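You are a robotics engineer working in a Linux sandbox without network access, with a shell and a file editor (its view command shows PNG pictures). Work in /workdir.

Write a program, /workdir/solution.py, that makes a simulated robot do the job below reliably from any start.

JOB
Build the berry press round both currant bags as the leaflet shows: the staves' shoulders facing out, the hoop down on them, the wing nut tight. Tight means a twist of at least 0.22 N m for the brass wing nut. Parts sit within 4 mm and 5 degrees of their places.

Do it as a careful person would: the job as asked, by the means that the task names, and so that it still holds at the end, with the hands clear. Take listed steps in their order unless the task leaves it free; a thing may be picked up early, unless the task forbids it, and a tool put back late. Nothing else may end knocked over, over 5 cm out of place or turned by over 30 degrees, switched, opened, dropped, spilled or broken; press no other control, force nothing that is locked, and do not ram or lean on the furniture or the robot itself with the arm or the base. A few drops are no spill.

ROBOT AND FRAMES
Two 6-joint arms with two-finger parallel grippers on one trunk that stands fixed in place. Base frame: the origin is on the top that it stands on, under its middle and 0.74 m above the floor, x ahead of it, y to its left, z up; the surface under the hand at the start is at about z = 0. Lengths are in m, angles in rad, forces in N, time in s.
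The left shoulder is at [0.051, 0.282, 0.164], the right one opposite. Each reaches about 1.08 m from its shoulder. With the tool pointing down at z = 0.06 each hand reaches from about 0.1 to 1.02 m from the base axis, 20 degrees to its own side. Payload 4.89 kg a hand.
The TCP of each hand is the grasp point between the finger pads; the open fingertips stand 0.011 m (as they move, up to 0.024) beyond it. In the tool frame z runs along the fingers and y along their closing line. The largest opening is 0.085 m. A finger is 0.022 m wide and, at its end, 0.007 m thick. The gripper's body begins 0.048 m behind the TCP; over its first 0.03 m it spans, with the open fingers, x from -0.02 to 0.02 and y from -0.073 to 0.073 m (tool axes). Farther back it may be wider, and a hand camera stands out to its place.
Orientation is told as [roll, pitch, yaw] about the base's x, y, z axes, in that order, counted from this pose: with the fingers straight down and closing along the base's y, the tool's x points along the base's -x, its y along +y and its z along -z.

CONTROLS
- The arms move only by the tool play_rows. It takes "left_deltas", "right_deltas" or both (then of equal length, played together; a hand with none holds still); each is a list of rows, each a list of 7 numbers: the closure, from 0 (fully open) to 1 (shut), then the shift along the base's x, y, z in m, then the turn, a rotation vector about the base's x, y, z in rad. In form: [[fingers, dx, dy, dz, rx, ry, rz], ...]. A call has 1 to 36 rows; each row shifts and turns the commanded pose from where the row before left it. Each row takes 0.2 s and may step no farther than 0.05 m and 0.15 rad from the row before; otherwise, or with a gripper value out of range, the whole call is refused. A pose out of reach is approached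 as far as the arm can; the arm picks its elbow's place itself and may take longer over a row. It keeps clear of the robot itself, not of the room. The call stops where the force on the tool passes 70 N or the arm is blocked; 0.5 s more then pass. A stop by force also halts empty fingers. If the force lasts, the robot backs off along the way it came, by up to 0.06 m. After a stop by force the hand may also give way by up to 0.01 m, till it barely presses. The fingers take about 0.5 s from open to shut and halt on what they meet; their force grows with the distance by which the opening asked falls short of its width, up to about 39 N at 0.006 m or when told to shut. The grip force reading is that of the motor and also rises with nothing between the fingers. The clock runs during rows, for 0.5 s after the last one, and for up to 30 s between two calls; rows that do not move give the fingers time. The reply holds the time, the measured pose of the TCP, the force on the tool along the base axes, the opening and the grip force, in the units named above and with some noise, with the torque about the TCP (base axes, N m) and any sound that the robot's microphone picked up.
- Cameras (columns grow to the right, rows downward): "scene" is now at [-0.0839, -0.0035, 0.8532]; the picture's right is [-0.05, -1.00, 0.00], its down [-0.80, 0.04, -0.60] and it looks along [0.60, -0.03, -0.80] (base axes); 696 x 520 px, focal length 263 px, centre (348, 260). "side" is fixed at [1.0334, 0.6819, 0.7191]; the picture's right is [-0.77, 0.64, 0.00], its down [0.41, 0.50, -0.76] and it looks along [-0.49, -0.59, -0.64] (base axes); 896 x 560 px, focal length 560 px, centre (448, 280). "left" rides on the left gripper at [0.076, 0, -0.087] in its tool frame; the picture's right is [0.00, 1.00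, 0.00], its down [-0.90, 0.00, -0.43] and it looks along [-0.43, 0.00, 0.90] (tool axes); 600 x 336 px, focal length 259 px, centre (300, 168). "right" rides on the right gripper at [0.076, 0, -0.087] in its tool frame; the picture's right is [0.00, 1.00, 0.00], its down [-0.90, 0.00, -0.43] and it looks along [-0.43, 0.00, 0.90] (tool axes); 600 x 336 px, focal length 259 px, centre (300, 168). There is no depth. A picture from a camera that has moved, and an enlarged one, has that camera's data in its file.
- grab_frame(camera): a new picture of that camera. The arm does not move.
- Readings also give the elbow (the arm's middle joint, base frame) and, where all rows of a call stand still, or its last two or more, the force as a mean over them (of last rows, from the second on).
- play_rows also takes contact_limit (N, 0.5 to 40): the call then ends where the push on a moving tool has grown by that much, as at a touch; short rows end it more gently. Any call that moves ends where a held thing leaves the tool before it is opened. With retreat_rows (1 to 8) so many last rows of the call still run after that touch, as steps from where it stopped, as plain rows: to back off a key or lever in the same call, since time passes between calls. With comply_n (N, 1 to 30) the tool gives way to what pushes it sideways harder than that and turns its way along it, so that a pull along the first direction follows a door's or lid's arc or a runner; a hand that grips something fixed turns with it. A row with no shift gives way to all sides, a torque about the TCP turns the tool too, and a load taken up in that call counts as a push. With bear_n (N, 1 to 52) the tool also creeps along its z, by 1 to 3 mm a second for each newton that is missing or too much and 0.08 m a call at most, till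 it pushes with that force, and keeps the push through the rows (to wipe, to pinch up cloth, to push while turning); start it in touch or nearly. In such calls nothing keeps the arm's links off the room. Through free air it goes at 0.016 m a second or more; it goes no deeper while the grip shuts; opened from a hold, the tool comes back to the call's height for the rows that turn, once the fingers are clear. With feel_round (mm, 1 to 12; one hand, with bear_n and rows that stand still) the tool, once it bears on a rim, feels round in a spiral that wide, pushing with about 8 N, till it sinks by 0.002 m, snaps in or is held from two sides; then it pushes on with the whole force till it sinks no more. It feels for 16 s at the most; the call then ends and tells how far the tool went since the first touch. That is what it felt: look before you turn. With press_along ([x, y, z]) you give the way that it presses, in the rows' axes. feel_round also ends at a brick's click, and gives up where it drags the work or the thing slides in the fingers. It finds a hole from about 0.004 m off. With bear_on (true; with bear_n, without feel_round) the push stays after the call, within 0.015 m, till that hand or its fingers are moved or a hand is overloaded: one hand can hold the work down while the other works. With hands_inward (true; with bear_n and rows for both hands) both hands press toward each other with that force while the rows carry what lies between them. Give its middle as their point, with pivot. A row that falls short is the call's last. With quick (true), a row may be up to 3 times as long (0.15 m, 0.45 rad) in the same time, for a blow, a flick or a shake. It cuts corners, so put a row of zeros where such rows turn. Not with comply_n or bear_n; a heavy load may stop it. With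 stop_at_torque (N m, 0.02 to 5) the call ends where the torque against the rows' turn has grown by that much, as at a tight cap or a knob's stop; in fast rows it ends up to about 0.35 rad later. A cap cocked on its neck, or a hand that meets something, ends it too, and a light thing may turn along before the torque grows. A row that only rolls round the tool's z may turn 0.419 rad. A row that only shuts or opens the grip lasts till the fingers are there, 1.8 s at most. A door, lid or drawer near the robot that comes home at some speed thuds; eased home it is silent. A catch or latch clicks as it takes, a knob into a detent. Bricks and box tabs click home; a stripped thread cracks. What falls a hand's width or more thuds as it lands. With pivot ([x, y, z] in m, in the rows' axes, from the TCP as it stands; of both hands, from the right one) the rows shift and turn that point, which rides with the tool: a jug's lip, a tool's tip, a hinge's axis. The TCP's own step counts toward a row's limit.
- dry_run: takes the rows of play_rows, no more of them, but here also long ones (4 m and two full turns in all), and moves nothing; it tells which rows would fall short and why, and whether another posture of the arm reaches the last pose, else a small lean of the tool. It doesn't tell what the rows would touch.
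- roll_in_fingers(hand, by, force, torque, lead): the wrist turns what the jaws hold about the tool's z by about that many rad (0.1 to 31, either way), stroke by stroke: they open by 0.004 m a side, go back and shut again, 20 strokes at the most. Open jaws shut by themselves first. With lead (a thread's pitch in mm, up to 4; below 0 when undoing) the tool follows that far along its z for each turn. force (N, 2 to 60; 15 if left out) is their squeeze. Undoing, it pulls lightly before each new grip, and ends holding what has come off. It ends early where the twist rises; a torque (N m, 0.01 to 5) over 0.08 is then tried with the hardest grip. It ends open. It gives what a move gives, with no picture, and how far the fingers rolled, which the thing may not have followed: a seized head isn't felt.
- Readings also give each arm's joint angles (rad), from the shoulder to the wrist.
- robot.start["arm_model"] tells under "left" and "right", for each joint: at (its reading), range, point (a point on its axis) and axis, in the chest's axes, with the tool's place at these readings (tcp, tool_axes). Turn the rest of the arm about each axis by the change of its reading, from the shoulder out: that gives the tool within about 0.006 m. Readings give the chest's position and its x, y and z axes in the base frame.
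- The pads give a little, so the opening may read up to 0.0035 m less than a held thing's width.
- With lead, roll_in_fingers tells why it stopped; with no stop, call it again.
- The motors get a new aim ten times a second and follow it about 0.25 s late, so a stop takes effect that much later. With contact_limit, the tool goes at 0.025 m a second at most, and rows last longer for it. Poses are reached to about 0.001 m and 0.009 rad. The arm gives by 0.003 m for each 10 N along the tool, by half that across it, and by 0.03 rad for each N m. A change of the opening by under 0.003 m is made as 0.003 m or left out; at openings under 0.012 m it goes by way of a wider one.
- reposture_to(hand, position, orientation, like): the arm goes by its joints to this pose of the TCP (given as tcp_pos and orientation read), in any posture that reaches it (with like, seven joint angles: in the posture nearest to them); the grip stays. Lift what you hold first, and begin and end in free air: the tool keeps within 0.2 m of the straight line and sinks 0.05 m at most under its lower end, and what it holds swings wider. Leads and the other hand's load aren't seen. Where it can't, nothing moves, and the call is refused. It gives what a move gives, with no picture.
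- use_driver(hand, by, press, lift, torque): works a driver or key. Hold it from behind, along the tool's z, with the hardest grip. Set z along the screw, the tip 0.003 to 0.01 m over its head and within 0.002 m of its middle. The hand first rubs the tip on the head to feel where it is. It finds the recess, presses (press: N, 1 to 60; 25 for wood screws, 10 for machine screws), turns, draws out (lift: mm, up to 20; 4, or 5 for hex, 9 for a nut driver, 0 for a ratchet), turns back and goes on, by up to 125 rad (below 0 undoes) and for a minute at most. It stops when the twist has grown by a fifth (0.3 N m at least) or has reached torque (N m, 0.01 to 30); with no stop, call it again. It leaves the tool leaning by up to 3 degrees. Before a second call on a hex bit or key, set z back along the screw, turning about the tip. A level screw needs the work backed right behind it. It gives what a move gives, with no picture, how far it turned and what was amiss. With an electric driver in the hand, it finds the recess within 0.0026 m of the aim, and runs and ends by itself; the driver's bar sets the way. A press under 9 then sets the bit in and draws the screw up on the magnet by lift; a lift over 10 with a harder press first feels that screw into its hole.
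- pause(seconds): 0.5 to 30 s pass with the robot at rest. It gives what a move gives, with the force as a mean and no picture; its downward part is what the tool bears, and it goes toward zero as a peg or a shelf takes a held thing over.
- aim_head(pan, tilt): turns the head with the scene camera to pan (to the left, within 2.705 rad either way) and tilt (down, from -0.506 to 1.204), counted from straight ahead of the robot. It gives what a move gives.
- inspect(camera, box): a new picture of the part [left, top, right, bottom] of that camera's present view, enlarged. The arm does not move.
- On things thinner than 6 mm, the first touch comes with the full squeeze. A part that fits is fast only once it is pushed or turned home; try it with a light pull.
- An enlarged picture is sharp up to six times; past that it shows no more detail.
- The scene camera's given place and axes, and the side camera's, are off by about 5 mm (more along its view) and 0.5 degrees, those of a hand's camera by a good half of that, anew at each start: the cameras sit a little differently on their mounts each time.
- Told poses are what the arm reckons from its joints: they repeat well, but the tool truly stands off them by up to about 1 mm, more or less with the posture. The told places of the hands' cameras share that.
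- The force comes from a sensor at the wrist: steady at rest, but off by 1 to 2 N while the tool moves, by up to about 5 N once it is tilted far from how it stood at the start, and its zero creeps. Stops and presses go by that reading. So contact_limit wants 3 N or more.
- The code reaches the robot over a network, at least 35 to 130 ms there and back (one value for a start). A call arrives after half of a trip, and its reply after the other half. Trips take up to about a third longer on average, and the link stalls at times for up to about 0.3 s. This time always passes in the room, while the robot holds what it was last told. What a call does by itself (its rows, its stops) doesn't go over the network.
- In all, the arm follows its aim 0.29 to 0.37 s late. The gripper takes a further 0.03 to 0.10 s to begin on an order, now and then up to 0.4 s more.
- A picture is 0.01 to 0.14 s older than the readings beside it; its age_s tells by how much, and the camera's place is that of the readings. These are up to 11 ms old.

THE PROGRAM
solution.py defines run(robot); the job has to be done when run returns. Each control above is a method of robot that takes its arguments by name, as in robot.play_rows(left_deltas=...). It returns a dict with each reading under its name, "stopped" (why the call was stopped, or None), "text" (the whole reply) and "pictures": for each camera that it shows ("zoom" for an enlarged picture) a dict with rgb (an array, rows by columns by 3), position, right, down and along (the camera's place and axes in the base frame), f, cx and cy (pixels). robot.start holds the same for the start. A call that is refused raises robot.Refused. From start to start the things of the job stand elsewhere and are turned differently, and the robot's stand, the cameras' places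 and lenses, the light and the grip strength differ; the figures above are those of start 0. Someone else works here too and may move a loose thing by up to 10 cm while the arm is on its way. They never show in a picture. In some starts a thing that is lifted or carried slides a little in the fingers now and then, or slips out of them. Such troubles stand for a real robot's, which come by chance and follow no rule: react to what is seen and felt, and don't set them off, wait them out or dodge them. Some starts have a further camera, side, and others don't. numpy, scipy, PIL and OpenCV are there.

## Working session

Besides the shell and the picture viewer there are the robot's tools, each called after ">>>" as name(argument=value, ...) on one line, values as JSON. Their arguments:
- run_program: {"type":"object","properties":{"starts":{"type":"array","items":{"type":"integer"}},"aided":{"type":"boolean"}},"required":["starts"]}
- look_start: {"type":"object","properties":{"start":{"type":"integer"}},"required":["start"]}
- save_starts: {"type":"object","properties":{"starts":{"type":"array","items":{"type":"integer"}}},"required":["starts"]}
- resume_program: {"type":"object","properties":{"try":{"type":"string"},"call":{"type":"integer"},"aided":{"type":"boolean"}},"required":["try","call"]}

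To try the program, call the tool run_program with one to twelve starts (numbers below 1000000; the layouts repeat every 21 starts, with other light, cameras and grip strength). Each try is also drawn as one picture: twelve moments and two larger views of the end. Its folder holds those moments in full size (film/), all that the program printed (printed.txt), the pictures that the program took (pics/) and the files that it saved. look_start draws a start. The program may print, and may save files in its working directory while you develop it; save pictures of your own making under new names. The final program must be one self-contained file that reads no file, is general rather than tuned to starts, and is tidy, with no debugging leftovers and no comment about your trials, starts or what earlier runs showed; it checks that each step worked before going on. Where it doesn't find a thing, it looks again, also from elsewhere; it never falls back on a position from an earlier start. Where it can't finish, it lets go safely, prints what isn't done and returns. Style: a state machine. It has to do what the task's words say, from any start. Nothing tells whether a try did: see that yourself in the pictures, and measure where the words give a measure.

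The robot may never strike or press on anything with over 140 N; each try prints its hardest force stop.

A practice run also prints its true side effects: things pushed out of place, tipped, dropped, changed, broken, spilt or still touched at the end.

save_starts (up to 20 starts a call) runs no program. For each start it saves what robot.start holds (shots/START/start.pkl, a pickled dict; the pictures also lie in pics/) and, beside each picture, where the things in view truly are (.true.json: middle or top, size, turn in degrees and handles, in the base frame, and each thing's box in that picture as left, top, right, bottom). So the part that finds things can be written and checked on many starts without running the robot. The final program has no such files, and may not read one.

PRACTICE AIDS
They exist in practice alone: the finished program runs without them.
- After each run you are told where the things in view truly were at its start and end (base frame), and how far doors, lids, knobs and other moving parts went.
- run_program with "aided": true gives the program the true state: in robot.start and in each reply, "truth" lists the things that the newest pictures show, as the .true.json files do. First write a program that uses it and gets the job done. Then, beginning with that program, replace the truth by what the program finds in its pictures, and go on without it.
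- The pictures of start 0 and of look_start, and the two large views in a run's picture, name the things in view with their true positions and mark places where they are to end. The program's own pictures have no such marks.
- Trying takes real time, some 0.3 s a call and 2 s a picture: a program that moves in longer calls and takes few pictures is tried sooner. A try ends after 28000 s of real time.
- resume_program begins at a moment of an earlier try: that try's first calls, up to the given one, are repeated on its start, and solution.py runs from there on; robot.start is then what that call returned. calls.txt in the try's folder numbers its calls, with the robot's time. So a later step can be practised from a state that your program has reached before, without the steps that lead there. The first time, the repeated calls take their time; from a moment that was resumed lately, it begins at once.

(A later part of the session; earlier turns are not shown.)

```bash
cd /workdir && cat src/65_place.py src/40_arm.py
```

```text
# ---------------------------------------------------------------- the workplace

SOCKET_TURNS = np.array([pose(axes=rot_z(k * 36 * DEG)) for k in range(10)])
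PLACES = {
    "bag": [pose([0, 0, 30 * MM], axes) for axes in (UPRIGHT, HALF_TURN)],
    "stave": list(SOCKET_TURNS @ pose([67 * MM, 0, 30 * MM])),
    "hoop": [pose([0, 0, 105 * MM])],
    "board": [pose([0, 0, 100 * MM], axes) for axes in (UPRIGHT, HALF_TURN)],
    "block": [pose([x * MM, 0, 128 * MM], rot_z(np.pi / 2)) for x in (-25, 25)],
    "plate": [pose([0, 0, 152 * MM])],
    "nut": [pose([0, 0, 170 * MM])]}

UNSEEN = Thing(Shape([box(300, 750, -700, 700, 0, 200)], spacing=200, skin=30), np.eye(4))
SURVEY = [(0.44, 0.56, 0.42), (0.30, 0.33, 0.32), (0.44, 0.30, 0.30), (0.57, 0.33, 0.32), (0.44, 0.04, 0.18)]
ELSEWHERE = [(0, 0, 0, 0.54), (0.04, -0.05, -0.05, 0.5), (0.02, 0.05, 0.04, 0.42), (0.06, -0.1, 0, 0.5)]
ROUND_BASE = [(0, 0, 0), (-0.13, 0, 0), (0, 0.14, -1.5), (0.12, 0, -2.4), (0, -0.11, 1.4), (0.08, 0.1, 0)]
SETTLED = np.array([20 * MM, 20 * MM, 0.3 * MM, 0.1 * DEG, 0.1 * DEG, 20 * DEG])


class Setback(Exception):
    """A step did not go as planned. The job frees the hand, looks round and carries on from what it sees."""


class Stuck(Exception):
    """The job cannot go on."""


def follow_part(views, part, others, reach=5 * MM, give=LOOSE):
    """Fits a part near where it was. Gives the score and the pose. A stave is turned round if that fits clearly better."""
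    def fitted(guess, doubt=0.0):
        frame = fit(views, part.shape, guess, others, reaches=(2.5, 1.5, 1, 1), give=give)
        return edge_score(views, part.shape, frame, others) - doubt, frame

    others = neighbours(part, others)
    slid = slide(views, part.shape, part.frame, square_grid(reach, 1.25 * MM), 0.8 * MM, others)[1]
    best = max(fitted(part.frame), fitted(slid), key=first)
    return max([best, *(fitted(guess, 0.06) for guess in look_alikes(part.shape, best[1]))], key=first)


def along_rib(views, frame):
    """Of the ten turns at which the base's sockets fit, the one at which its rib and its spout fit too."""
    return max(frame @ SOCKET_TURNS, key=lambda option: slide(views, RIB_AND_SPOUT, option, square_grid(2 * MM, MM), MM)[0])


class Workplace:
    """What is known of the table, and the ways to look at it and to move over it."""

    def __init__(self, robot):
        self.robot = robot
        self.left, self.right = Arm(robot, "left"), Arm(robot, "right")
        self.left.other, self.right.other = self.right, self.left
        self.behind = Thing(BEHIND, np.eye(4))
        self.leaflet = self.base = self.cloth = None
        self.mats, self.loose, self.built = {}, [], {}
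        self.arm, self.part, self.held = self.right, None, None
        self.rounds = 0

    # ------------------------------------------------------------ what is known

    def parts(self):
        return [*self.loose, *self.built.values()]

    def missing(self, name):
        return KINDS[name].count - sum(part.kind.name == name for part in self.parts())

    def things(self, but=None):
        things = [self.behind, self.leaflet, self.base, self.cloth, *self.mats.values(), *self.parts()]
        return [thing for thing in things if thing is not None and thing is not but] + [UNSEEN] * (len(self.mats) < 2)

    def ground(self, give=0.0):
        return Ground(self.things(but=self.part if self.held is not None else None), give)

    def move_base(self, frame):
        frame = pose([*frame[:2, 3], 0], rot_z(heading(frame[:, 0])))
        for part in self.built.values():
            part.frame = frame @ inverse(self.base.frame) @ part.frame
        self.base.frame = frame

    def forget(self, part):
        self.loose = [other for other in self.loose if other is not part]

    def open_slots(self, name):
        return [slot for slot in range(len(PLACES[name])) if (name, slot) not in self.built]

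    def misfit(self, part, slot):
        """How far a part is from a place: distance and angle."""
        place = self.base.frame @ PLACES[part.kind.name][slot]
        angle = min(apart(part.frame, place @ pose(axes=twin))[1] for twin in part.kind.twins)
        return np.linalg.norm(part.middle - carry(place, part.shape.middle)), angle

    # ------------------------------------------------------------ moving about

    def points(self, arm):
        load = [carry(self.held, self.part.shape.skin)] if self.held is not None and arm is self.arm else []
        return np.vstack([hand_points(arm.width), *load])

    def try_to_go(self, arm, end, give=0.0):
        frames = route(arm, self.ground(give), arm.pose, end, self.points(arm))
        if frames is None:
            note("no route", arm.name, end[:3, 3])  # dev
            return False
        stopped = arm.follow(frames)
        if stopped or apart(arm.pose, end)[0] > 8 * MM:
            raise Setback(f"the {arm.name} arm did not arrive: {stopped}")
        return True

    def go(self, arm, *ends):
        """Goes to the first of the poses to which there is a way."""
        for end in ends:
            there = np.dot(apart(arm.pose, end), (1, 0.2)) < 3 * MM
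            if there or self.try_to_go(arm, end) or self.try_to_go(arm, end, BOLD):
                return
        raise Setback(f"there is no way for the {arm.name} arm")

    def raised(self, arm, tool, least=0.0):
        """The pose over `tool` from which the hand and its load can travel."""
        return shifted(tool, UP * max(least, self.ground().depth(carry(tool, self.points(arm)), TRAVEL_MARGIN)))

    def clear_away(self, arm):
        """Makes way for an arm: the other one goes to its parking place."""
        if apart(arm.other.pose, arm.other.parking)[0] > 0.01:
            self.go(arm.other, arm.other.parking, arm.other.waiting)

    def stand_by(self):
        for arm in (self.arm, self.arm.other):
            self.go(arm, arm.waiting)

    # ------------------------------------------------------------ the leaflet

    def find_leaflet(self):
        """Finds the leaflet's stand in the head's picture. It keeps its known place while the arms hide it."""
        view = View(self.robot.grab_frame(camera="scene")["pictures"]["scene"])
        shifts = square_grid(0.17, 5 * MM)
        slid = sorted((slide([view], LEAFLET, pose([0.27, 0, 0], rot_z(angle * DEG)), shifts, 4 * MM)
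                       for angle in range(-20, 21, 2)), key=first, reverse=True)
        fits = [fit([view], LEAFLET, frame, reaches=(8, 5, 3, 3), give=FLAT) for _, frame in slid[:4]]
        if self.leaflet is None or slid[0][0] > FOUND:
            self.leaflet = Thing(LEAFLET, max(fits, key=lambda frame: edge_score([view], LEAFLET, frame)), soft=0)
        note("leaflet", slid[0][0], self.leaflet.frame[:2, 3], heading(self.leaflet.frame[:, 0]) / DEG)  # dev

    def leaflet_grips(self, shift):
        """The arms and their poses on the leaflet's top edge that serve for a shift, the freest first."""
        frame, behind, options = self.leaflet.frame, Ground([self.behind]), []
        down = unit(frame[:3, :3] @ [143, 0, -267.5])
        for arm, along, lean in itertools.product((self.left, self.right), np.arange(0, 0.191, 0.01), range(-30, 31, 10)):
            closing = arm.side * unit(np.cross(down, frame[:3, 1]))
            approach = np.cos(lean * DEG) * down - arm.side * np.sin(lean * DEG) * frame[:3, 1]
            grip = pose(carry(frame, [-0.144, arm.side * along, 0.267]) + 5 * MM * down,
                        np.column_stack([np.cross(closing, approach), closing, approach]))
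            tools = np.array([shifted(grip, share * shift - back * down) for share in (0, 1) for back in (0, 0.05)])
            if arm.side * (2 * frame[1, 3] + shift[1]) <= 0.02 and arm_room(arm, tools, behind, arm.other.pose).min() > 0:
                room = (behind.distance(posture(arm.side, tools)[1]) - BALLS).min()
                options.append((room - abs(lean) * 0.1 * MM, arm, grip, tools[1]))
        return [option[1:] for option in sorted(options, key=first, reverse=True)[:20]]

    def drag_leaflet(self, shift):
        """Takes the leaflet's stand by its top edge and shifts it. Tells whether an arm had a way to do so."""
        self.stand_by()
        for arm, grip, backed in self.leaflet_grips(shift):
            if self.try_to_go(arm, backed):
                self.arm = arm
                arm.set_width(0.05)
                arm.move(grip, 0.08, contact_limit=8)
                arm.set_width(0)
                arm.move(shifted(arm.pose, shift), 0.05, contact_limit=15)
                self.leaflet.frame = shifted(self.leaflet.frame, (arm.pose - grip)[:3, 3] * [1, 1, 0])
                arm.set_width(0.04)
                arm.move(shifted(arm.pose, (backed - grip)[:3, 3]), 0.1)
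                self.go(arm, arm.waiting)
                return True
        return False

    def slide_leaflet(self, goal):
        """Slides the leaflet's stand to a place, in stages where no grip serves for the whole way."""
        for _ in range(5):
            shift = goal - self.leaflet.frame[:3, 3]
            if np.linalg.norm(shift) < 12 * MM or not any(self.drag_leaflet(share * shift) for share in (1, 0.5, 0.25)):
                break
            self.find_leaflet()

    # ------------------------------------------------------------ looking round

    def survey_views(self, arm):
        """Views of an arm's side of the table, from other places in each round."""
        self.clear_away(arm)
        views = []
        for x, y, aim in SURVEY:
            *shift, ahead = ELSEWHERE[self.rounds % len(ELSEWHERE)]
            eye = (np.array([x, y, 0.5]) + shift) * [1, arm.side, 1]
            if self.try_to_go(arm, looking(eye, [ahead, arm.side * aim, 0])):
                if arm.width < 0.08:
                    arm.set_width(WIDEST)
                views.append(arm.wide_view())
        if len(views) < 2:
            raise Setback(f"the {arm.name} arm cannot look round")
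        return views

    def basket(self):
        """The base with the staves that stand in it."""
        return Group([(BASE, np.eye(4)), *((STAVE, PLACES[name][slot]) for name, slot in self.built if name == "stave")])

    def refit_base(self, views, reach=5 * MM):
        """Fits the base near where it was. Tells whether it is there."""
        score, frame = follow_part(views, Thing(self.basket(), self.base.frame), self.parts(), reach, SETTLED)
        note("  base", score, (frame - self.base.frame)[:3, 3] / MM, wrap(heading(frame[:, 0]) - heading(self.base.frame[:, 0])) / DEG)  # dev
        if score > 0.4:
            self.move_base(frame)
        return score > 0.4

    def find_base(self, views):
        if self.base is not None and self.refit_base(views[-3:], 10 * MM):
            return
        score, frame = locate(views[-3:], self.basket(), pose([0.48, 0, 0]), 0.2, range(0, 360 if self.built else 36, 6))
        note("base", score, frame[:2, 3], heading(frame[:, 0]) / DEG)  # dev
        if score < 0.25:
            raise Setback("the press's base is not in sight")
        if self.built:
            self.move_base(min(frame @ SOCKET_TURNS, key=lambda frame: apart(frame, self.base.frame)[1]))
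        else:
            self.base = Thing(BASE, along_rib(views, frame))

    def calibrate_camera(self, arm, views):
        """Finds how the camera sits on its mount, from views all round the base."""
        middle = self.base.frame[:3, 3] + 0.06 * UP
        close = [arm.view((125, 70, 475, 266)) for x, y, swing in ROUND_BASE
                 if self.try_to_go(arm, looking(middle + [x, arm.side * y, 0.33], middle, arm.side * swing))]
        frame, mount = calibrate(close, BASE, self.base.frame)
        note("mount", arm.name, len(close), mount[:3, 3] / MM, turn_vector(mount[:3, :3]) / DEG, edge_score(close, BASE, frame), frame[:2, 3], heading(frame[:, 0]) / DEG)  # dev
        if edge_score(close, BASE, frame) < 0.6:
            self.base = None
            raise Setback("the press's base does not look as it should")
        self.move_base(frame if self.built else along_rib(close, frame))
        arm.mount = mount
        for view in views:
            view.camera = view.told @ mount

    def audit(self, views):
        """Counts the parts of the latest step as loose if the views don't show them in their places."""
        latest = next((name for name in reversed(KINDS) if len(self.open_slots(name)) < KINDS[name].count), None)
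        for (name, slot), part in list(self.built.items()):
            if name == latest and name != "nut":
                score, frame = follow_part(views, part, self.parts(), 2.5 * MM, SETTLED)
                note("  audit", name, slot, score, apart(frame, part.frame)[1] / DEG)  # dev
                if score < 0.3 or apart(frame, part.frame)[1] > 90 * DEG:
                    part.frame = frame
                    self.loose.append(self.built.pop((name, slot)))

    def take_stock(self, arm, views):
        """Finds the mat, the loose parts and the cloth on an arm's side of the table."""
        usual = ("bag", "stave", "plate") if arm is self.right else ("nut", "hoop", "board", "block")
        names = KINDS if len(self.mats) == 2 else usual
        shape = TRAY if arm is self.left else RACK
        self.mats[arm.name] = Thing(shape, locate(views, shape, pose([0.51, 0.31 * arm.side, 0]), 0.16, range(-14, 15, 2))[1])
        for part in [part for part in self.loose if part.middle[1] * arm.side > -0.05]:
            score, part.frame = follow_part(views, part, self.parts())
            note("  again", part.kind.name, score, level=2)  # dev
            if score < FOUND:
                self.forget(part)
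        low, high = sorted((0.74 * arm.side, -0.14 * arm.side))
        search = Search(views, [0.16, low, -8 * MM], [0.72, high, 0.22 if self.built else 0.12])
        for wide, name in itertools.product((False, True), names):
            if self.missing(name):
                self.loose += search.find(KINDS[name], self.missing(name), self.things(), wide)
        if arm is self.right:
            self.cloth = search.cloth(self.things(but=self.cloth))
        note("stock", arm.name, "missing", {name: self.missing(name) for name in KINDS if self.missing(name)})  # dev
        show("stock", views[len(views) // 2], [self.base, self.mats[arm.name], *self.parts(), *filter(None, [self.cloth])])  # dev


# ---------------------------------------------------------------- the arms

DOWN = np.diag([-1.0, 1.0, -1.0])
ROLL_LIMIT = 2.98
UNKNOWN_MOUNT = np.eye(4)
PICTURE = np.array([600, 336])
BALLS = np.array([0.065, 0.068] + [0.057] * 11 + [0.055] * 8 + [0.065] * 4 + [0.06, 0.1, 0.075])
UPPER_ARM, LINKS = slice(0, 13), slice(0, -3)


def wrist_of(side, tcp, along):
    """The wrist's place from the shoulder, the axes of the arm's plane, and the line of zero roll."""
    wrist = tcp - 0.242 * along - [0.06, 0.42 * side, 0.164]
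    swing = np.arctan2(wrist[..., 1], wrist[..., 0])
    swing = swing + side * np.arcsin(np.minimum(0.134 / np.linalg.norm(wrist[..., :2], axis=-1), 1))
    out = np.stack([np.cos(swing), np.sin(swing), 0 * swing], -1)
    across = np.cross(UP, out)
    return wrist, out, across, unit(np.cross(along, across))


def roll_of(side, frames):
    along, back = frames[..., :3, 2], -frames[..., :3, 0]
    zero = wrist_of(side, frames[..., :3, 3], along)[3]
    return np.arctan2((np.cross(zero, along) * back).sum(-1), (zero * back).sum(-1))


def rolled(side, tcp, along, roll):
    zero = wrist_of(side, tcp, along)[3]
    x_axis = -np.cos(roll) * zero - np.sin(roll) * np.cross(zero, along)
    return pose(tcp, np.column_stack([x_axis, np.cross(along, x_axis), along]))


def posture(side, frames):
    """Whether the arm reaches each of the tool's poses, and the middles of the balls that fill its links."""
    along = frames[:, :3, 2]
    wrist, out, across, zero = wrist_of(side, frames[:, :3, 3], along)
    knuckle = wrist - 0.1 * zero
    ahead, high = (knuckle * out).sum(1), knuckle[:, 2]
    bend = np.arccos(np.clip((ahead ** 2 + high ** 2 - 0.425 ** 2 - 0.392 ** 2) / (2 * 0.425 * 0.392), -1, 1))
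    lean = np.arctan2(ahead, high) - np.arctan2(0.392 * np.sin(bend), 0.425 + 0.392 * np.cos(bend))
    pitch = lean + bend - np.arctan2(-zero[:, 2], (zero * out).sum(1))
    reaches = (bend > 0.4) & (bend < 2.76) & (np.abs(lean) < 1.5) & (pitch > -0.3) & (pitch < 3.4) & (ahead > 0.02)
    reaches &= (np.abs((along * across).sum(1)) < 0.88) & (np.abs(roll_of(side, frames)) < ROLL_LIMIT)
    elbow = 0.425 * (np.sin(lean)[:, None] * out + np.cos(lean)[:, None] * UP)
    offset = -side * 0.134 * across
    balls = [[0.8 * offset, 1.12 * offset], np.linspace(1.03 * offset, elbow + 1.03 * offset, 12)[1:],
             np.linspace(elbow, knuckle - offset, 8), [knuckle - offset / 2, knuckle, (knuckle + wrist) / 2, wrist],
             [wrist + 0.07 * along, wrist + 0.14 * along, wrist + 0.21 * along]]
    return reaches, np.concatenate(balls).transpose(1, 0, 2) + [0.06, 0.42 * side, 0.164]


def glide(side, start, end, speed=0.22, spin=0.65):
    """One pose a row from `start` to `end`, eased at both ends. Long turns keep the roll in range."""
    length, angle = apart(start, end)
    rolls = roll_of(side, np.array([start, end]))
    by_roll = angle > 0.5 or abs(rolls[1] - rolls[0]) > np.pi
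    if by_roll:
        angle = max(angle, abs(rolls[1] - rolls[0]))
    cruise = max(length / speed, angle / spin) / 0.2
    for slower in 1.1 ** np.arange(25):
        count = int(np.ceil(cruise * slower)) + 2
        pace = np.minimum(np.minimum(np.arange(count), np.arange(count)[::-1]) + 0.8, 2.2)
        poses = []
        for share in np.cumsum(pace) / pace.sum():
            tcp = start[:3, 3] + share * (end[:3, 3] - start[:3, 3])
            if by_roll:
                along = unit(start[:3, 2] + share * (end[:3, 2] - start[:3, 2]))
                poses.append(rolled(side, tcp, along, rolls[0] + share * (rolls[1] - rolls[0])))
            else:
                poses.append(between(start, end, share))
        if all(apart(a, b)[1] < 0.148 for a, b in zip([start, *poses], poses)):
            break
    return poses


def looking(eye, target, swing=0.0):
    """The tool's pose that sets its camera at `eye`, aimed at `target`, with the fingers toward `swing`."""
    axes = levelling(-UP, unit(np.subtract(target, eye))) @ rot_z(swing) @ rot_y(np.arctan2(-SIGHT[0], SIGHT[2])) @ DOWN
    return pose(eye - axes @ LENS, axes)


class Arm:
    """One arm with its gripper and its camera."""

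    def __init__(self, robot, name):
        self.robot, self.name, self.side = robot, name, 1 if name == "left" else -1
        self.closure, self.mount, self.other = 0.0, UNKNOWN_MOUNT, None
        self.parking, self.waiting = pose([0.34, 0.56 * self.side, 0.48], DOWN), pose([0.40, 0.26 * self.side, 0.42], DOWN)
        self.focal = robot.start["pictures"][name]["f"]
        self.read(robot.start)

    def read(self, reply):
        axes = Rotation.from_euler("xyz", reply[self.name + "_orientation"]).as_matrix() @ DOWN
        self.pose = pose(reply[self.name + "_tcp_pos"], axes)
        self.force = np.array(reply[self.name + "_force"])
        self.torque = np.array(reply[self.name + "_wrist_torque"])
        self.width = reply[self.name + "_grip_width"]
        self.squeeze = reply[self.name + "_gripper_force"]
        self.reply = reply

    def follow(self, poses, **options):
        """Plays one row for each pose. Gives the reason if the robot stopped early."""
        aim = self.pose
        for first_row in range(0, len(poses), 36):
            rows = []
            for goal in poses[first_row:first_row + 36]:
                shift = np.round(goal[:3, 3] - aim[:3, 3], 4)
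                spin = np.round(turn_vector(goal[:3, :3] @ aim[:3, :3].T), 4)
                rows.append([self.closure, *shift.tolist(), *spin.tolist()])
                aim = pose(aim[:3, 3] + shift, turn(spin) @ aim[:3, :3])
            if self.play(rows, **options):
                return self.reply["stopped"]
        return None

    def play(self, rows, **options):
        self.read(self.robot.play_rows(**{self.name + "_deltas": rows}, **options))
        note("   ", self.name, len(rows), options, "at", self.pose[:3, 3] / MM, "roll", self.roll, "F", self.force, "T", self.torque, "w", self.width / MM, self.reply["stopped"], level=2)  # dev
        return self.reply["stopped"]

    @property
    def roll(self):
        return roll_of(self.side, self.pose)

    def roll_to(self, roll, step, **options):
        """Turns the tool about its own z, by `step` a row at the most."""
        angle = self.roll - roll
        count = min(int(abs(angle) / step) + 1, 36)
        spin = np.round(self.pose[:3, 2] * np.clip(angle / count, -step, step), 4)
        return self.play([[self.closure, 0, 0, 0, *spin.tolist()]] * count, **options)

    def move(self, end, speed=0.22, **options):
        return self.follow([*glide(self.side, self.pose, end, speed), end], **options)

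    def creep(self, end, step, limit):
        """Moves in short rows till it is there or touches something. Gives the reason if it stopped."""
        length, angle = apart(self.pose, end)
        count = int(max(length / step, angle / (3 * DEG))) + 1
        return self.follow([between(self.pose, end, (k + 1) / count) for k in range(count)], contact_limit=limit)

    def set_width(self, width):
        self.closure = float(np.clip(1 - width / WIDEST, 0, 1))
        return self.follow([self.pose] * 3)

    def hand(self):
        return [(fingers(round(min(self.width, WIDEST) / MM)), self.pose)]

    def picture(self, window=None):
        """The camera's whole picture, or an enlarged window (left, top, right, bottom) of it."""
        if window is None:
            return self.robot.grab_frame(camera=self.name)["pictures"][self.name]
        return self.robot.inspect(camera=self.name, box=[int(v) for v in window])["pictures"]["zoom"]

    def view(self, window=None):
        return View(self.picture(window), self.mount, self.hand())

    def close_view(self, shape, frame):
        """A view that is enlarged round a posed shape."""
        camera = self.pose @ pose(LENS, np.column_stack([Y_AXIS, np.cross(SIGHT, Y_AXIS), SIGHT])) @ self.mount
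        local = carry(inverse(camera) @ frame, shape.corners)
        pixels = np.clip(PICTURE / 2 + self.focal * local[:, :2] / np.maximum(local[:, 2:], 0.02), 0, PICTURE)
        low, high = pixels.min(0), pixels.max(0)
        size = PICTURE / 12 * np.clip(np.ceil(12 * ((high - low + 36) / PICTURE).max()), 4, 12)
        corner = np.clip(np.round((low + high - size) / 2), 0, PICTURE - size)
        return self.view(None if size[0] == PICTURE[0] else [*corner, *(corner + size)])

    def wide_view(self):
        """The part of the picture above the fingers, at more than twice the detail."""
        tiles = [[self.picture((u, v, u + 250, v + 140)) for u in (50, 300)] for v in (0, 140)]
        whole = np.vstack([np.hstack([tile["rgb"] for tile in row]) for row in tiles])
        return View(dict(tiles[0][0], rgb=whole), self.mount, self.hand())
```

```bash
cd /workdir && cat src/10_geometry.py src/20_parts.py
```

```text
"""Builds the berry press round its two currant bags.

The hand cameras find each part by its colour and fit a model of its edges to the pictures.
A planner picks grasps and paths that keep the hand clear of everything known. A state machine
takes the parts in the leaflet's order and looks at each one before it goes on.
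"""
import functools
import itertools

import cv2
import numpy as np
from scipy import ndimage
from scipy.spatial import ConvexHull, cKDTree
from scipy.spatial.transform import Rotation

MM = 1e-3
DEG = np.pi / 180
X_AXIS, Y_AXIS, UP = np.eye(3)


# ---------------------------------------------------------------- poses

def turn(vector):
    return cv2.Rodrigues(np.asarray(vector, float))[0]


def turn_vector(matrix):
    return Rotation.from_matrix(matrix).as_rotvec()


def rot_x(angle):
    return turn([angle, 0, 0])


def rot_y(angle):
    return turn([0, angle, 0])


def rot_z(angle):
    return turn([0, 0, angle])


def pose(position=(0, 0, 0), axes=np.eye(3)):
    result = np.eye(4)
    result[:3, :3] = axes
    result[:3, 3] = position
    return result


def inverse(frame):
    return pose(-frame[:3, :3].T @ frame[:3, 3], frame[:3, :3].T)


def carry(frame, points):
    return np.asarray(points) @ frame[:3, :3].T + frame[:3, 3]


def shifted(frame, shift):
    return pose(frame[:3, 3] + shift, frame[:3, :3])


def apart(first, second):
    """Distance and angle between two poses."""
    cosine = (np.trace(first[:3, :3].T @ second[:3, :3]) - 1) / 2
    return np.linalg.norm(first[:3, 3] - second[:3, 3]), np.arccos(np.clip(cosine, -1, 1))


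def between(start, end, share):
    spin = turn_vector(end[:3, :3] @ start[:3, :3].T)
    return pose(start[:3, 3] + share * (end[:3, 3] - start[:3, 3]), turn(share * spin) @ start[:3, :3])


def unit(vectors):
    return vectors / np.maximum(np.linalg.norm(vectors, axis=-1, keepdims=True), 1e-12)


def wrap(angle):
    return (angle + np.pi) % (2 * np.pi) - np.pi


def heading(vector):
    return np.arctan2(vector[1], vector[0])


def tilt_of(frame):
    return np.arccos(np.clip(frame[2, 2], -1, 1))


def levelling(direction, goal=UP):
    """The least turn that takes a direction to the goal."""
    axis = np.cross(direction, goal)
    angle = np.arctan2(np.linalg.norm(axis), direction @ goal)
    return turn(unit(axis) * angle) if np.linalg.norm(axis) > 1e-9 else rot_x(angle)


# ---------------------------------------------------------------- shapes (outlines in mm)

def circle(radius, corners=32, phase=0.0):
    angles = phase + np.arange(corners) * 2 * np.pi / corners
    return radius * np.column_stack([np.cos(angles), np.sin(angles)])


def rectangle(x0, x1, y0, y1):
    return np.array([[x0, y0], [x1, y0], [x1, y1], [x0, y1]], float)


def half_round(radius, flat, corners):
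    angles = np.linspace(np.arcsin(flat / radius), np.pi - np.arcsin(flat / radius), corners)
    return radius * np.column_stack([np.cos(angles), np.sin(angles)])


def layer(outline, z):
    return np.column_stack([outline, np.full(len(outline), z)])


def prism(outline, z0, z1):
    return np.vstack([layer(outline, z0), layer(outline, z1)])


def box(x0, x1, y0, y1, z0, z1):
    return prism(rectangle(x0, x1, y0, y1), z0, z1)


def slab(profile, y0, y1):
    """An outline in x and z, drawn out along y."""
    return prism(np.array(profile, float), y0, y1)[:, [0, 2, 1]]


def turned(points, angle):
    return points @ rot_z(angle).T


class Solid:
    """A convex body: its corners, its face planes and its edges with the two faces of each."""

    def __init__(self, corners):
        self.corners = np.asarray(corners, float)
        hull = ConvexHull(self.corners)
        same = np.abs(hull.equations[:, None] - hull.equations[None]).max(2) < 1e-6
        face = same.argmax(1)
        self.planes = hull.equations[np.unique(face)]
        self.triangles = self.corners[hull.simplices]
        self.edges = [(*np.delete(hull.simplices[i], k), hull.equations[i, :3], hull.equations[j, :3])
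                      for i, row in enumerate(hull.neighbors) for k, j in enumerate(row)
                      if i < j and face[i] != face[j]]
        self.middle = self.corners.mean(0)
        self.radius = np.linalg.norm(self.corners - self.middle, axis=1).max()

    def distance(self, points):
        return (points @ self.planes[:, :3].T + self.planes[:, 3]).max(-1)

    def hides(self, eye, points):
        """Which of the sight lines from the eye to the points pass through the body."""
        rays = points - eye
        reach = np.clip(rays @ (self.middle - eye) / (rays * rays).sum(1), 0, 1)
        hidden = np.linalg.norm(eye + reach[:, None] * rays - self.middle, axis=1) < self.radius
        if hidden.any():
            height = self.planes[:, :3] @ eye + self.planes[:, 3]
            rate = rays[hidden] @ self.planes[:, :3].T
            crossing = -height / np.where(np.abs(rate) < 1e-12, 1e-12, rate)
            enter = np.where(rate <= -1e-12, crossing, 0).max(1)
            leave = np.where(rate > -1e-12, crossing, 1).min(1)
            hidden[hidden] = np.maximum(enter, 0) < np.minimum(leave, 1)
        return hidden

    def surface(self, spacing):
        points = []
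        for a, b, c in self.triangles:
            a, b, c = min([(a, b, c), (b, c, a), (c, a, b)], key=lambda t: np.linalg.norm(t[1] - t[2]))
            rows = int(max(np.linalg.norm(b - a), np.linalg.norm(c - a)) / spacing) + 2
            for share in np.linspace(0, 1, rows):
                count = int(share * np.linalg.norm(c - b) / spacing) + 2
                points.append(np.linspace(a + share * (b - a), a + share * (c - a), count))
        return np.vstack(points)


def thinned(points, spacing):
    return points[np.sort(np.unique(np.round(points / spacing).astype(int), axis=0, return_index=True)[1])]


class Shape:
    """A rigid thing made of convex bodies, with points along the edges that a camera can see.

    `bodies` show their edges, `plain` bodies only take up room, and `rims` are further closed
    edges on faces that look up.
    """

    def __init__(self, bodies, rims=(), plain=(), spacing=2.5, skin=3.0):
        self.solids = [Solid(np.asarray(body) * MM) for body in (*bodies, *plain)]
        self.vertices = np.vstack([*bodies, *rims]) * MM
        self.corners = np.vstack([solid.corners for solid in self.solids])
        edges, first = [], 0
        for solid in self.solids[:len(bodies)]:
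            edges += [(first + a, first + b, one, other) for a, b, one, other in solid.edges]
            first += len(solid.corners)
        for rim in rims:
            edges += [(first + k, first + (k + 1) % len(rim), UP, UP) for k in range(len(rim))]
            first += len(rim)
        self._sample(edges, spacing * MM)
        self.middle = (self.corners.min(0) + self.corners.max(0)) / 2
        self.radius = np.linalg.norm(self.corners - self.middle, axis=1).max()
        surface = np.vstack([solid.surface(0.7 * skin * MM) for solid in self.solids])
        self.skin = thinned(np.vstack([self.corners, surface]), skin * MM)

    def _sample(self, edges, spacing):
        rows = []
        for a, b, one, other in edges:
            count = max(1, round(np.linalg.norm(self.vertices[b] - self.vertices[a]) / spacing))
            rows += [(a, b, (k + 0.5) / count, *one, *other) for k in range(count)]
        rows = np.array(rows)
        ends, share, one, other = rows[:, :2].astype(int), rows[:, 2:3], rows[:, 3:6], rows[:, 6:9]
        start, end = self.vertices[ends[:, 0]], self.vertices[ends[:, 1]]
        points = start + share * (end - start)
        bend = (one * other).sum(1, keepdims=True)
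        along_one, along_other = unit(bend * one - other), unit(bend * other - one)
        covered_one = self.distance(points + 0.1 * MM * one + 0.2 * MM * along_one) < 0
        covered_other = self.distance(points + 0.1 * MM * other + 0.2 * MM * along_other) < 0
        inner = self.distance(points + 0.2 * MM * (one + other)) < 0
        keep = ~(covered_one | covered_other) | (inner & (covered_one != covered_other))
        lift = np.where(covered_one[:, None], other - one, np.where(covered_other[:, None], one - other, one + other))
        self.points, self.tangents = points[keep], unit(end - start)[keep]
        self.one, self.other, self.lift = one[keep], other[keep], unit(lift)[keep]
        self.rounded = ((bend[:, 0] > np.cos(24 * DEG)) & (bend[:, 0] < 1 - 1e-9))[keep]

    def distance(self, points):
        return np.min([solid.distance(points) for solid in self.solids], axis=0)

    def hides(self, eye, points):
        hidden = np.zeros(len(points), bool)
        for solid in self.solids:
            hidden |= solid.hides(eye, points)
        return hidden

    def seen_from(self, eye):
        """The indices of the edge points that show from the eye (in the shape's own frame)."""
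        sight = unit(eye - self.points)
        one, other = (self.one * sight).sum(1), (self.other * sight).sum(1)
        shows = np.where(self.rounded, one * other < 0, np.maximum(one, other) > 0.03)
        shows &= np.abs((self.tangents * sight).sum(1)) < 0.985
        index = np.flatnonzero(shows)
        return index[~self.hides(eye, self.points[index] + 0.3 * MM * self.lift[index])]


class Group:
    """Several (shape, pose) whose edges are fitted as one."""

    def __init__(self, members):
        self.members, self.middle = members, members[0][0].middle
        self.points = np.vstack([carry(frame, shape.points) for shape, frame in members])
        self.tangents = np.vstack([shape.tangents @ frame[:3, :3].T for shape, frame in members])
        self.offsets = np.cumsum([0] + [len(shape.points) for shape, _ in members])

    def seen_from(self, eye):
        return np.concatenate([offset + shape.seen_from(carry(inverse(frame), eye))
                               for offset, (shape, frame) in zip(self.offsets, self.members)])


# ---------------------------------------------------------------- the parts (mm, each on its own foot)

def decagon(apothem):
    return circle(apothem / np.cos(18 * DEG), 10, 18 * DEG)


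def ring(inner, outer, z0, z1, pieces):
    ends = [(circle(inner, pieces)[[k - 1, k]], circle(outer, pieces)[[k - 1, k]]) for k in range(pieces)]
    return [prism(np.vstack(pair), z0, z1) for pair in ends]


SPINDLE = np.vstack([prism(circle(7, 16), 41, 195), layer(circle(5, 16), 197)])
SPOUT = box(-12, 12, -128, -107, 28, 40.4)
BASE = Shape(
    [SPINDLE],
    rims=[layer(circle(108, 64), 40.4), layer(circle(104, 64), 40.4), layer(decagon(80.4), 46.4), layer(decagon(53.9), 46.4),
          *(turned(layer(rectangle(57.7, 76.2, -15.2, 15.2), 46.4), k * 36 * DEG) for k in range(10))],
    plain=[prism(circle(108), 0, 40.4), prism(decagon(80.4), 31, 46.4), SPOUT], skin=12)
RIB_AND_SPOUT = Shape([box(-53, 53, -5, 5, 31, 41), SPOUT], plain=[SPINDLE], skin=12)

STAVE = Shape([np.vstack([layer(rectangle(-7, 7, -13, 13), 0), box(-9, 9, -15, 15, 2, 74)]),
               np.vstack([box(-9, 3, -15, 15, 74, 91), layer(rectangle(-7.3, 0.2, -14, 14), 96)])], spacing=2)
BAG = Shape([np.vstack([layer(half_round(48.4, 7.8, 11), 0), prism(half_round(50.9, 7.2, 11), 12, 54),
                        layer(half_round(49.5, 8.35, 11), 67)])], plain=[prism(half_round(44, 13, 11), 60, 69)], skin=4)
BOARD = Shape([prism(half_round(55.8, 8, 15), 0, 11.9), box(-39.7, 39.7, 21.1, 34.8, 11.9, 27.7)])
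BLOCK = Shape([box(-44.8, 44.8, -11.8, 11.8, 0, 23.8)])
PLATE = Shape([box(-42.7, 42.7, -17.8, 17.8, 0, 6), prism(circle(16, 20), 6, 18)], rims=[layer(circle(7.5, 16), 18)], spacing=2)
WING = slab([(13, 3.5), (30.2, 6.8), (43.6, 16.8), (43.6, 27.4), (36.4, 32), (13, 20.6)], -3.2, 3.2)
NUT = Shape([prism(circle(16, 20), 0, 22), WING, turned(WING, np.pi)], rims=[layer(circle(7.3, 16), 22)], spacing=2)
EAR = box(74.5, 96.4, -7, 7, 1.2, 14.8)
HOOP = Shape([*ring(72.3, 75.3, 0, 16, 32), EAR, turned(EAR, np.pi)], spacing=4)

LEAFLET = Shape([slab([(0, 0), (-143, 267.5), (-145, 266.5), (-2, 0)], -210, 210), box(-195, -2, -210, 210, 0, 1.5)],
                spacing=8, skin=8)
BEHIND = Shape([box(-200, -175, -900, 900, 100, 280), box(-90, -40, -20, 20, 100, 850)], spacing=500, skin=15)
MAT = box(-135, 135, -145, 145, 0, 8)
RACK = Shape([MAT, *(box(x - 2.8, x + 2.8, -135, 135, 8, 20) for x in (-123, -97.3, -57.7, -32.2))], spacing=6, skin=20)
TRAY = Shape([MAT, *(turned(box(60, 82, -5, 5, 8, 16), k * np.pi / 2) + [-52, -62, 0] for k in range(4))], spacing=6, skin=20)


# ---------------------------------------------------------------- the hand (mm, in the tool's frame)

WIDEST = 85.3 * MM


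def fingertip(width):
    """How far the fingertips stand beyond the TCP at an opening (m)."""
    return np.sqrt(0.0571 ** 2 - (width / 2 - 0.0049) ** 2) - 0.032


@functools.lru_cache(maxsize=None)
def fingers(width_mm):
    gap, tip = width_mm / 2, fingertip(width_mm * MM) / MM
    elbow = [(58 + width_mm / 6, -62 - width_mm / 4), (58 + width_mm / 6, -76 - width_mm / 4)]
    across = [(11, [(gap, tip), (gap + 7, tip), (gap + 7, tip - 37.5), (gap, tip - 37.5)]),
              (7.5, [(gap + 7, tip - 6.5), (gap + 14, tip - 6.5), (gap + 14, tip - 40), (gap + 7, tip - 40)]),
              (14, [(gap + 3, tip - 37), (gap + 32, tip - 37), *elbow, (gap + 3, tip - 52)]),
              (19.5, [(gap + 2, tip - 38), (gap + 14, tip - 38), (20, -84), (6, -84)])]
    bodies = [slab(profile, -half, half)[:, [1, 0, 2]] for half, profile in across]
    return Shape([*bodies, *(body * [1, -1, 1] for body in bodies)], spacing=50, skin=4)


PALM = Shape([np.vstack([layer(rectangle(-20, 20, -22, 22), -48), box(-33, 33, -43, 43, -101, -78)]),
              prism(circle(40, 12), -165, -101), box(-57, -30, -20, 20, -123, -82),
              box(64, 99, -14, 14, -117, -81), box(30, 90, -14, 14, -140, -108)], spacing=50, skin=9)
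PADS = pose([0, 0, 0.012])
LENS = np.array([0.076, 0.0, -0.087])
SIGHT = unit(np.array([-0.431, 0.0, 0.902]))
```

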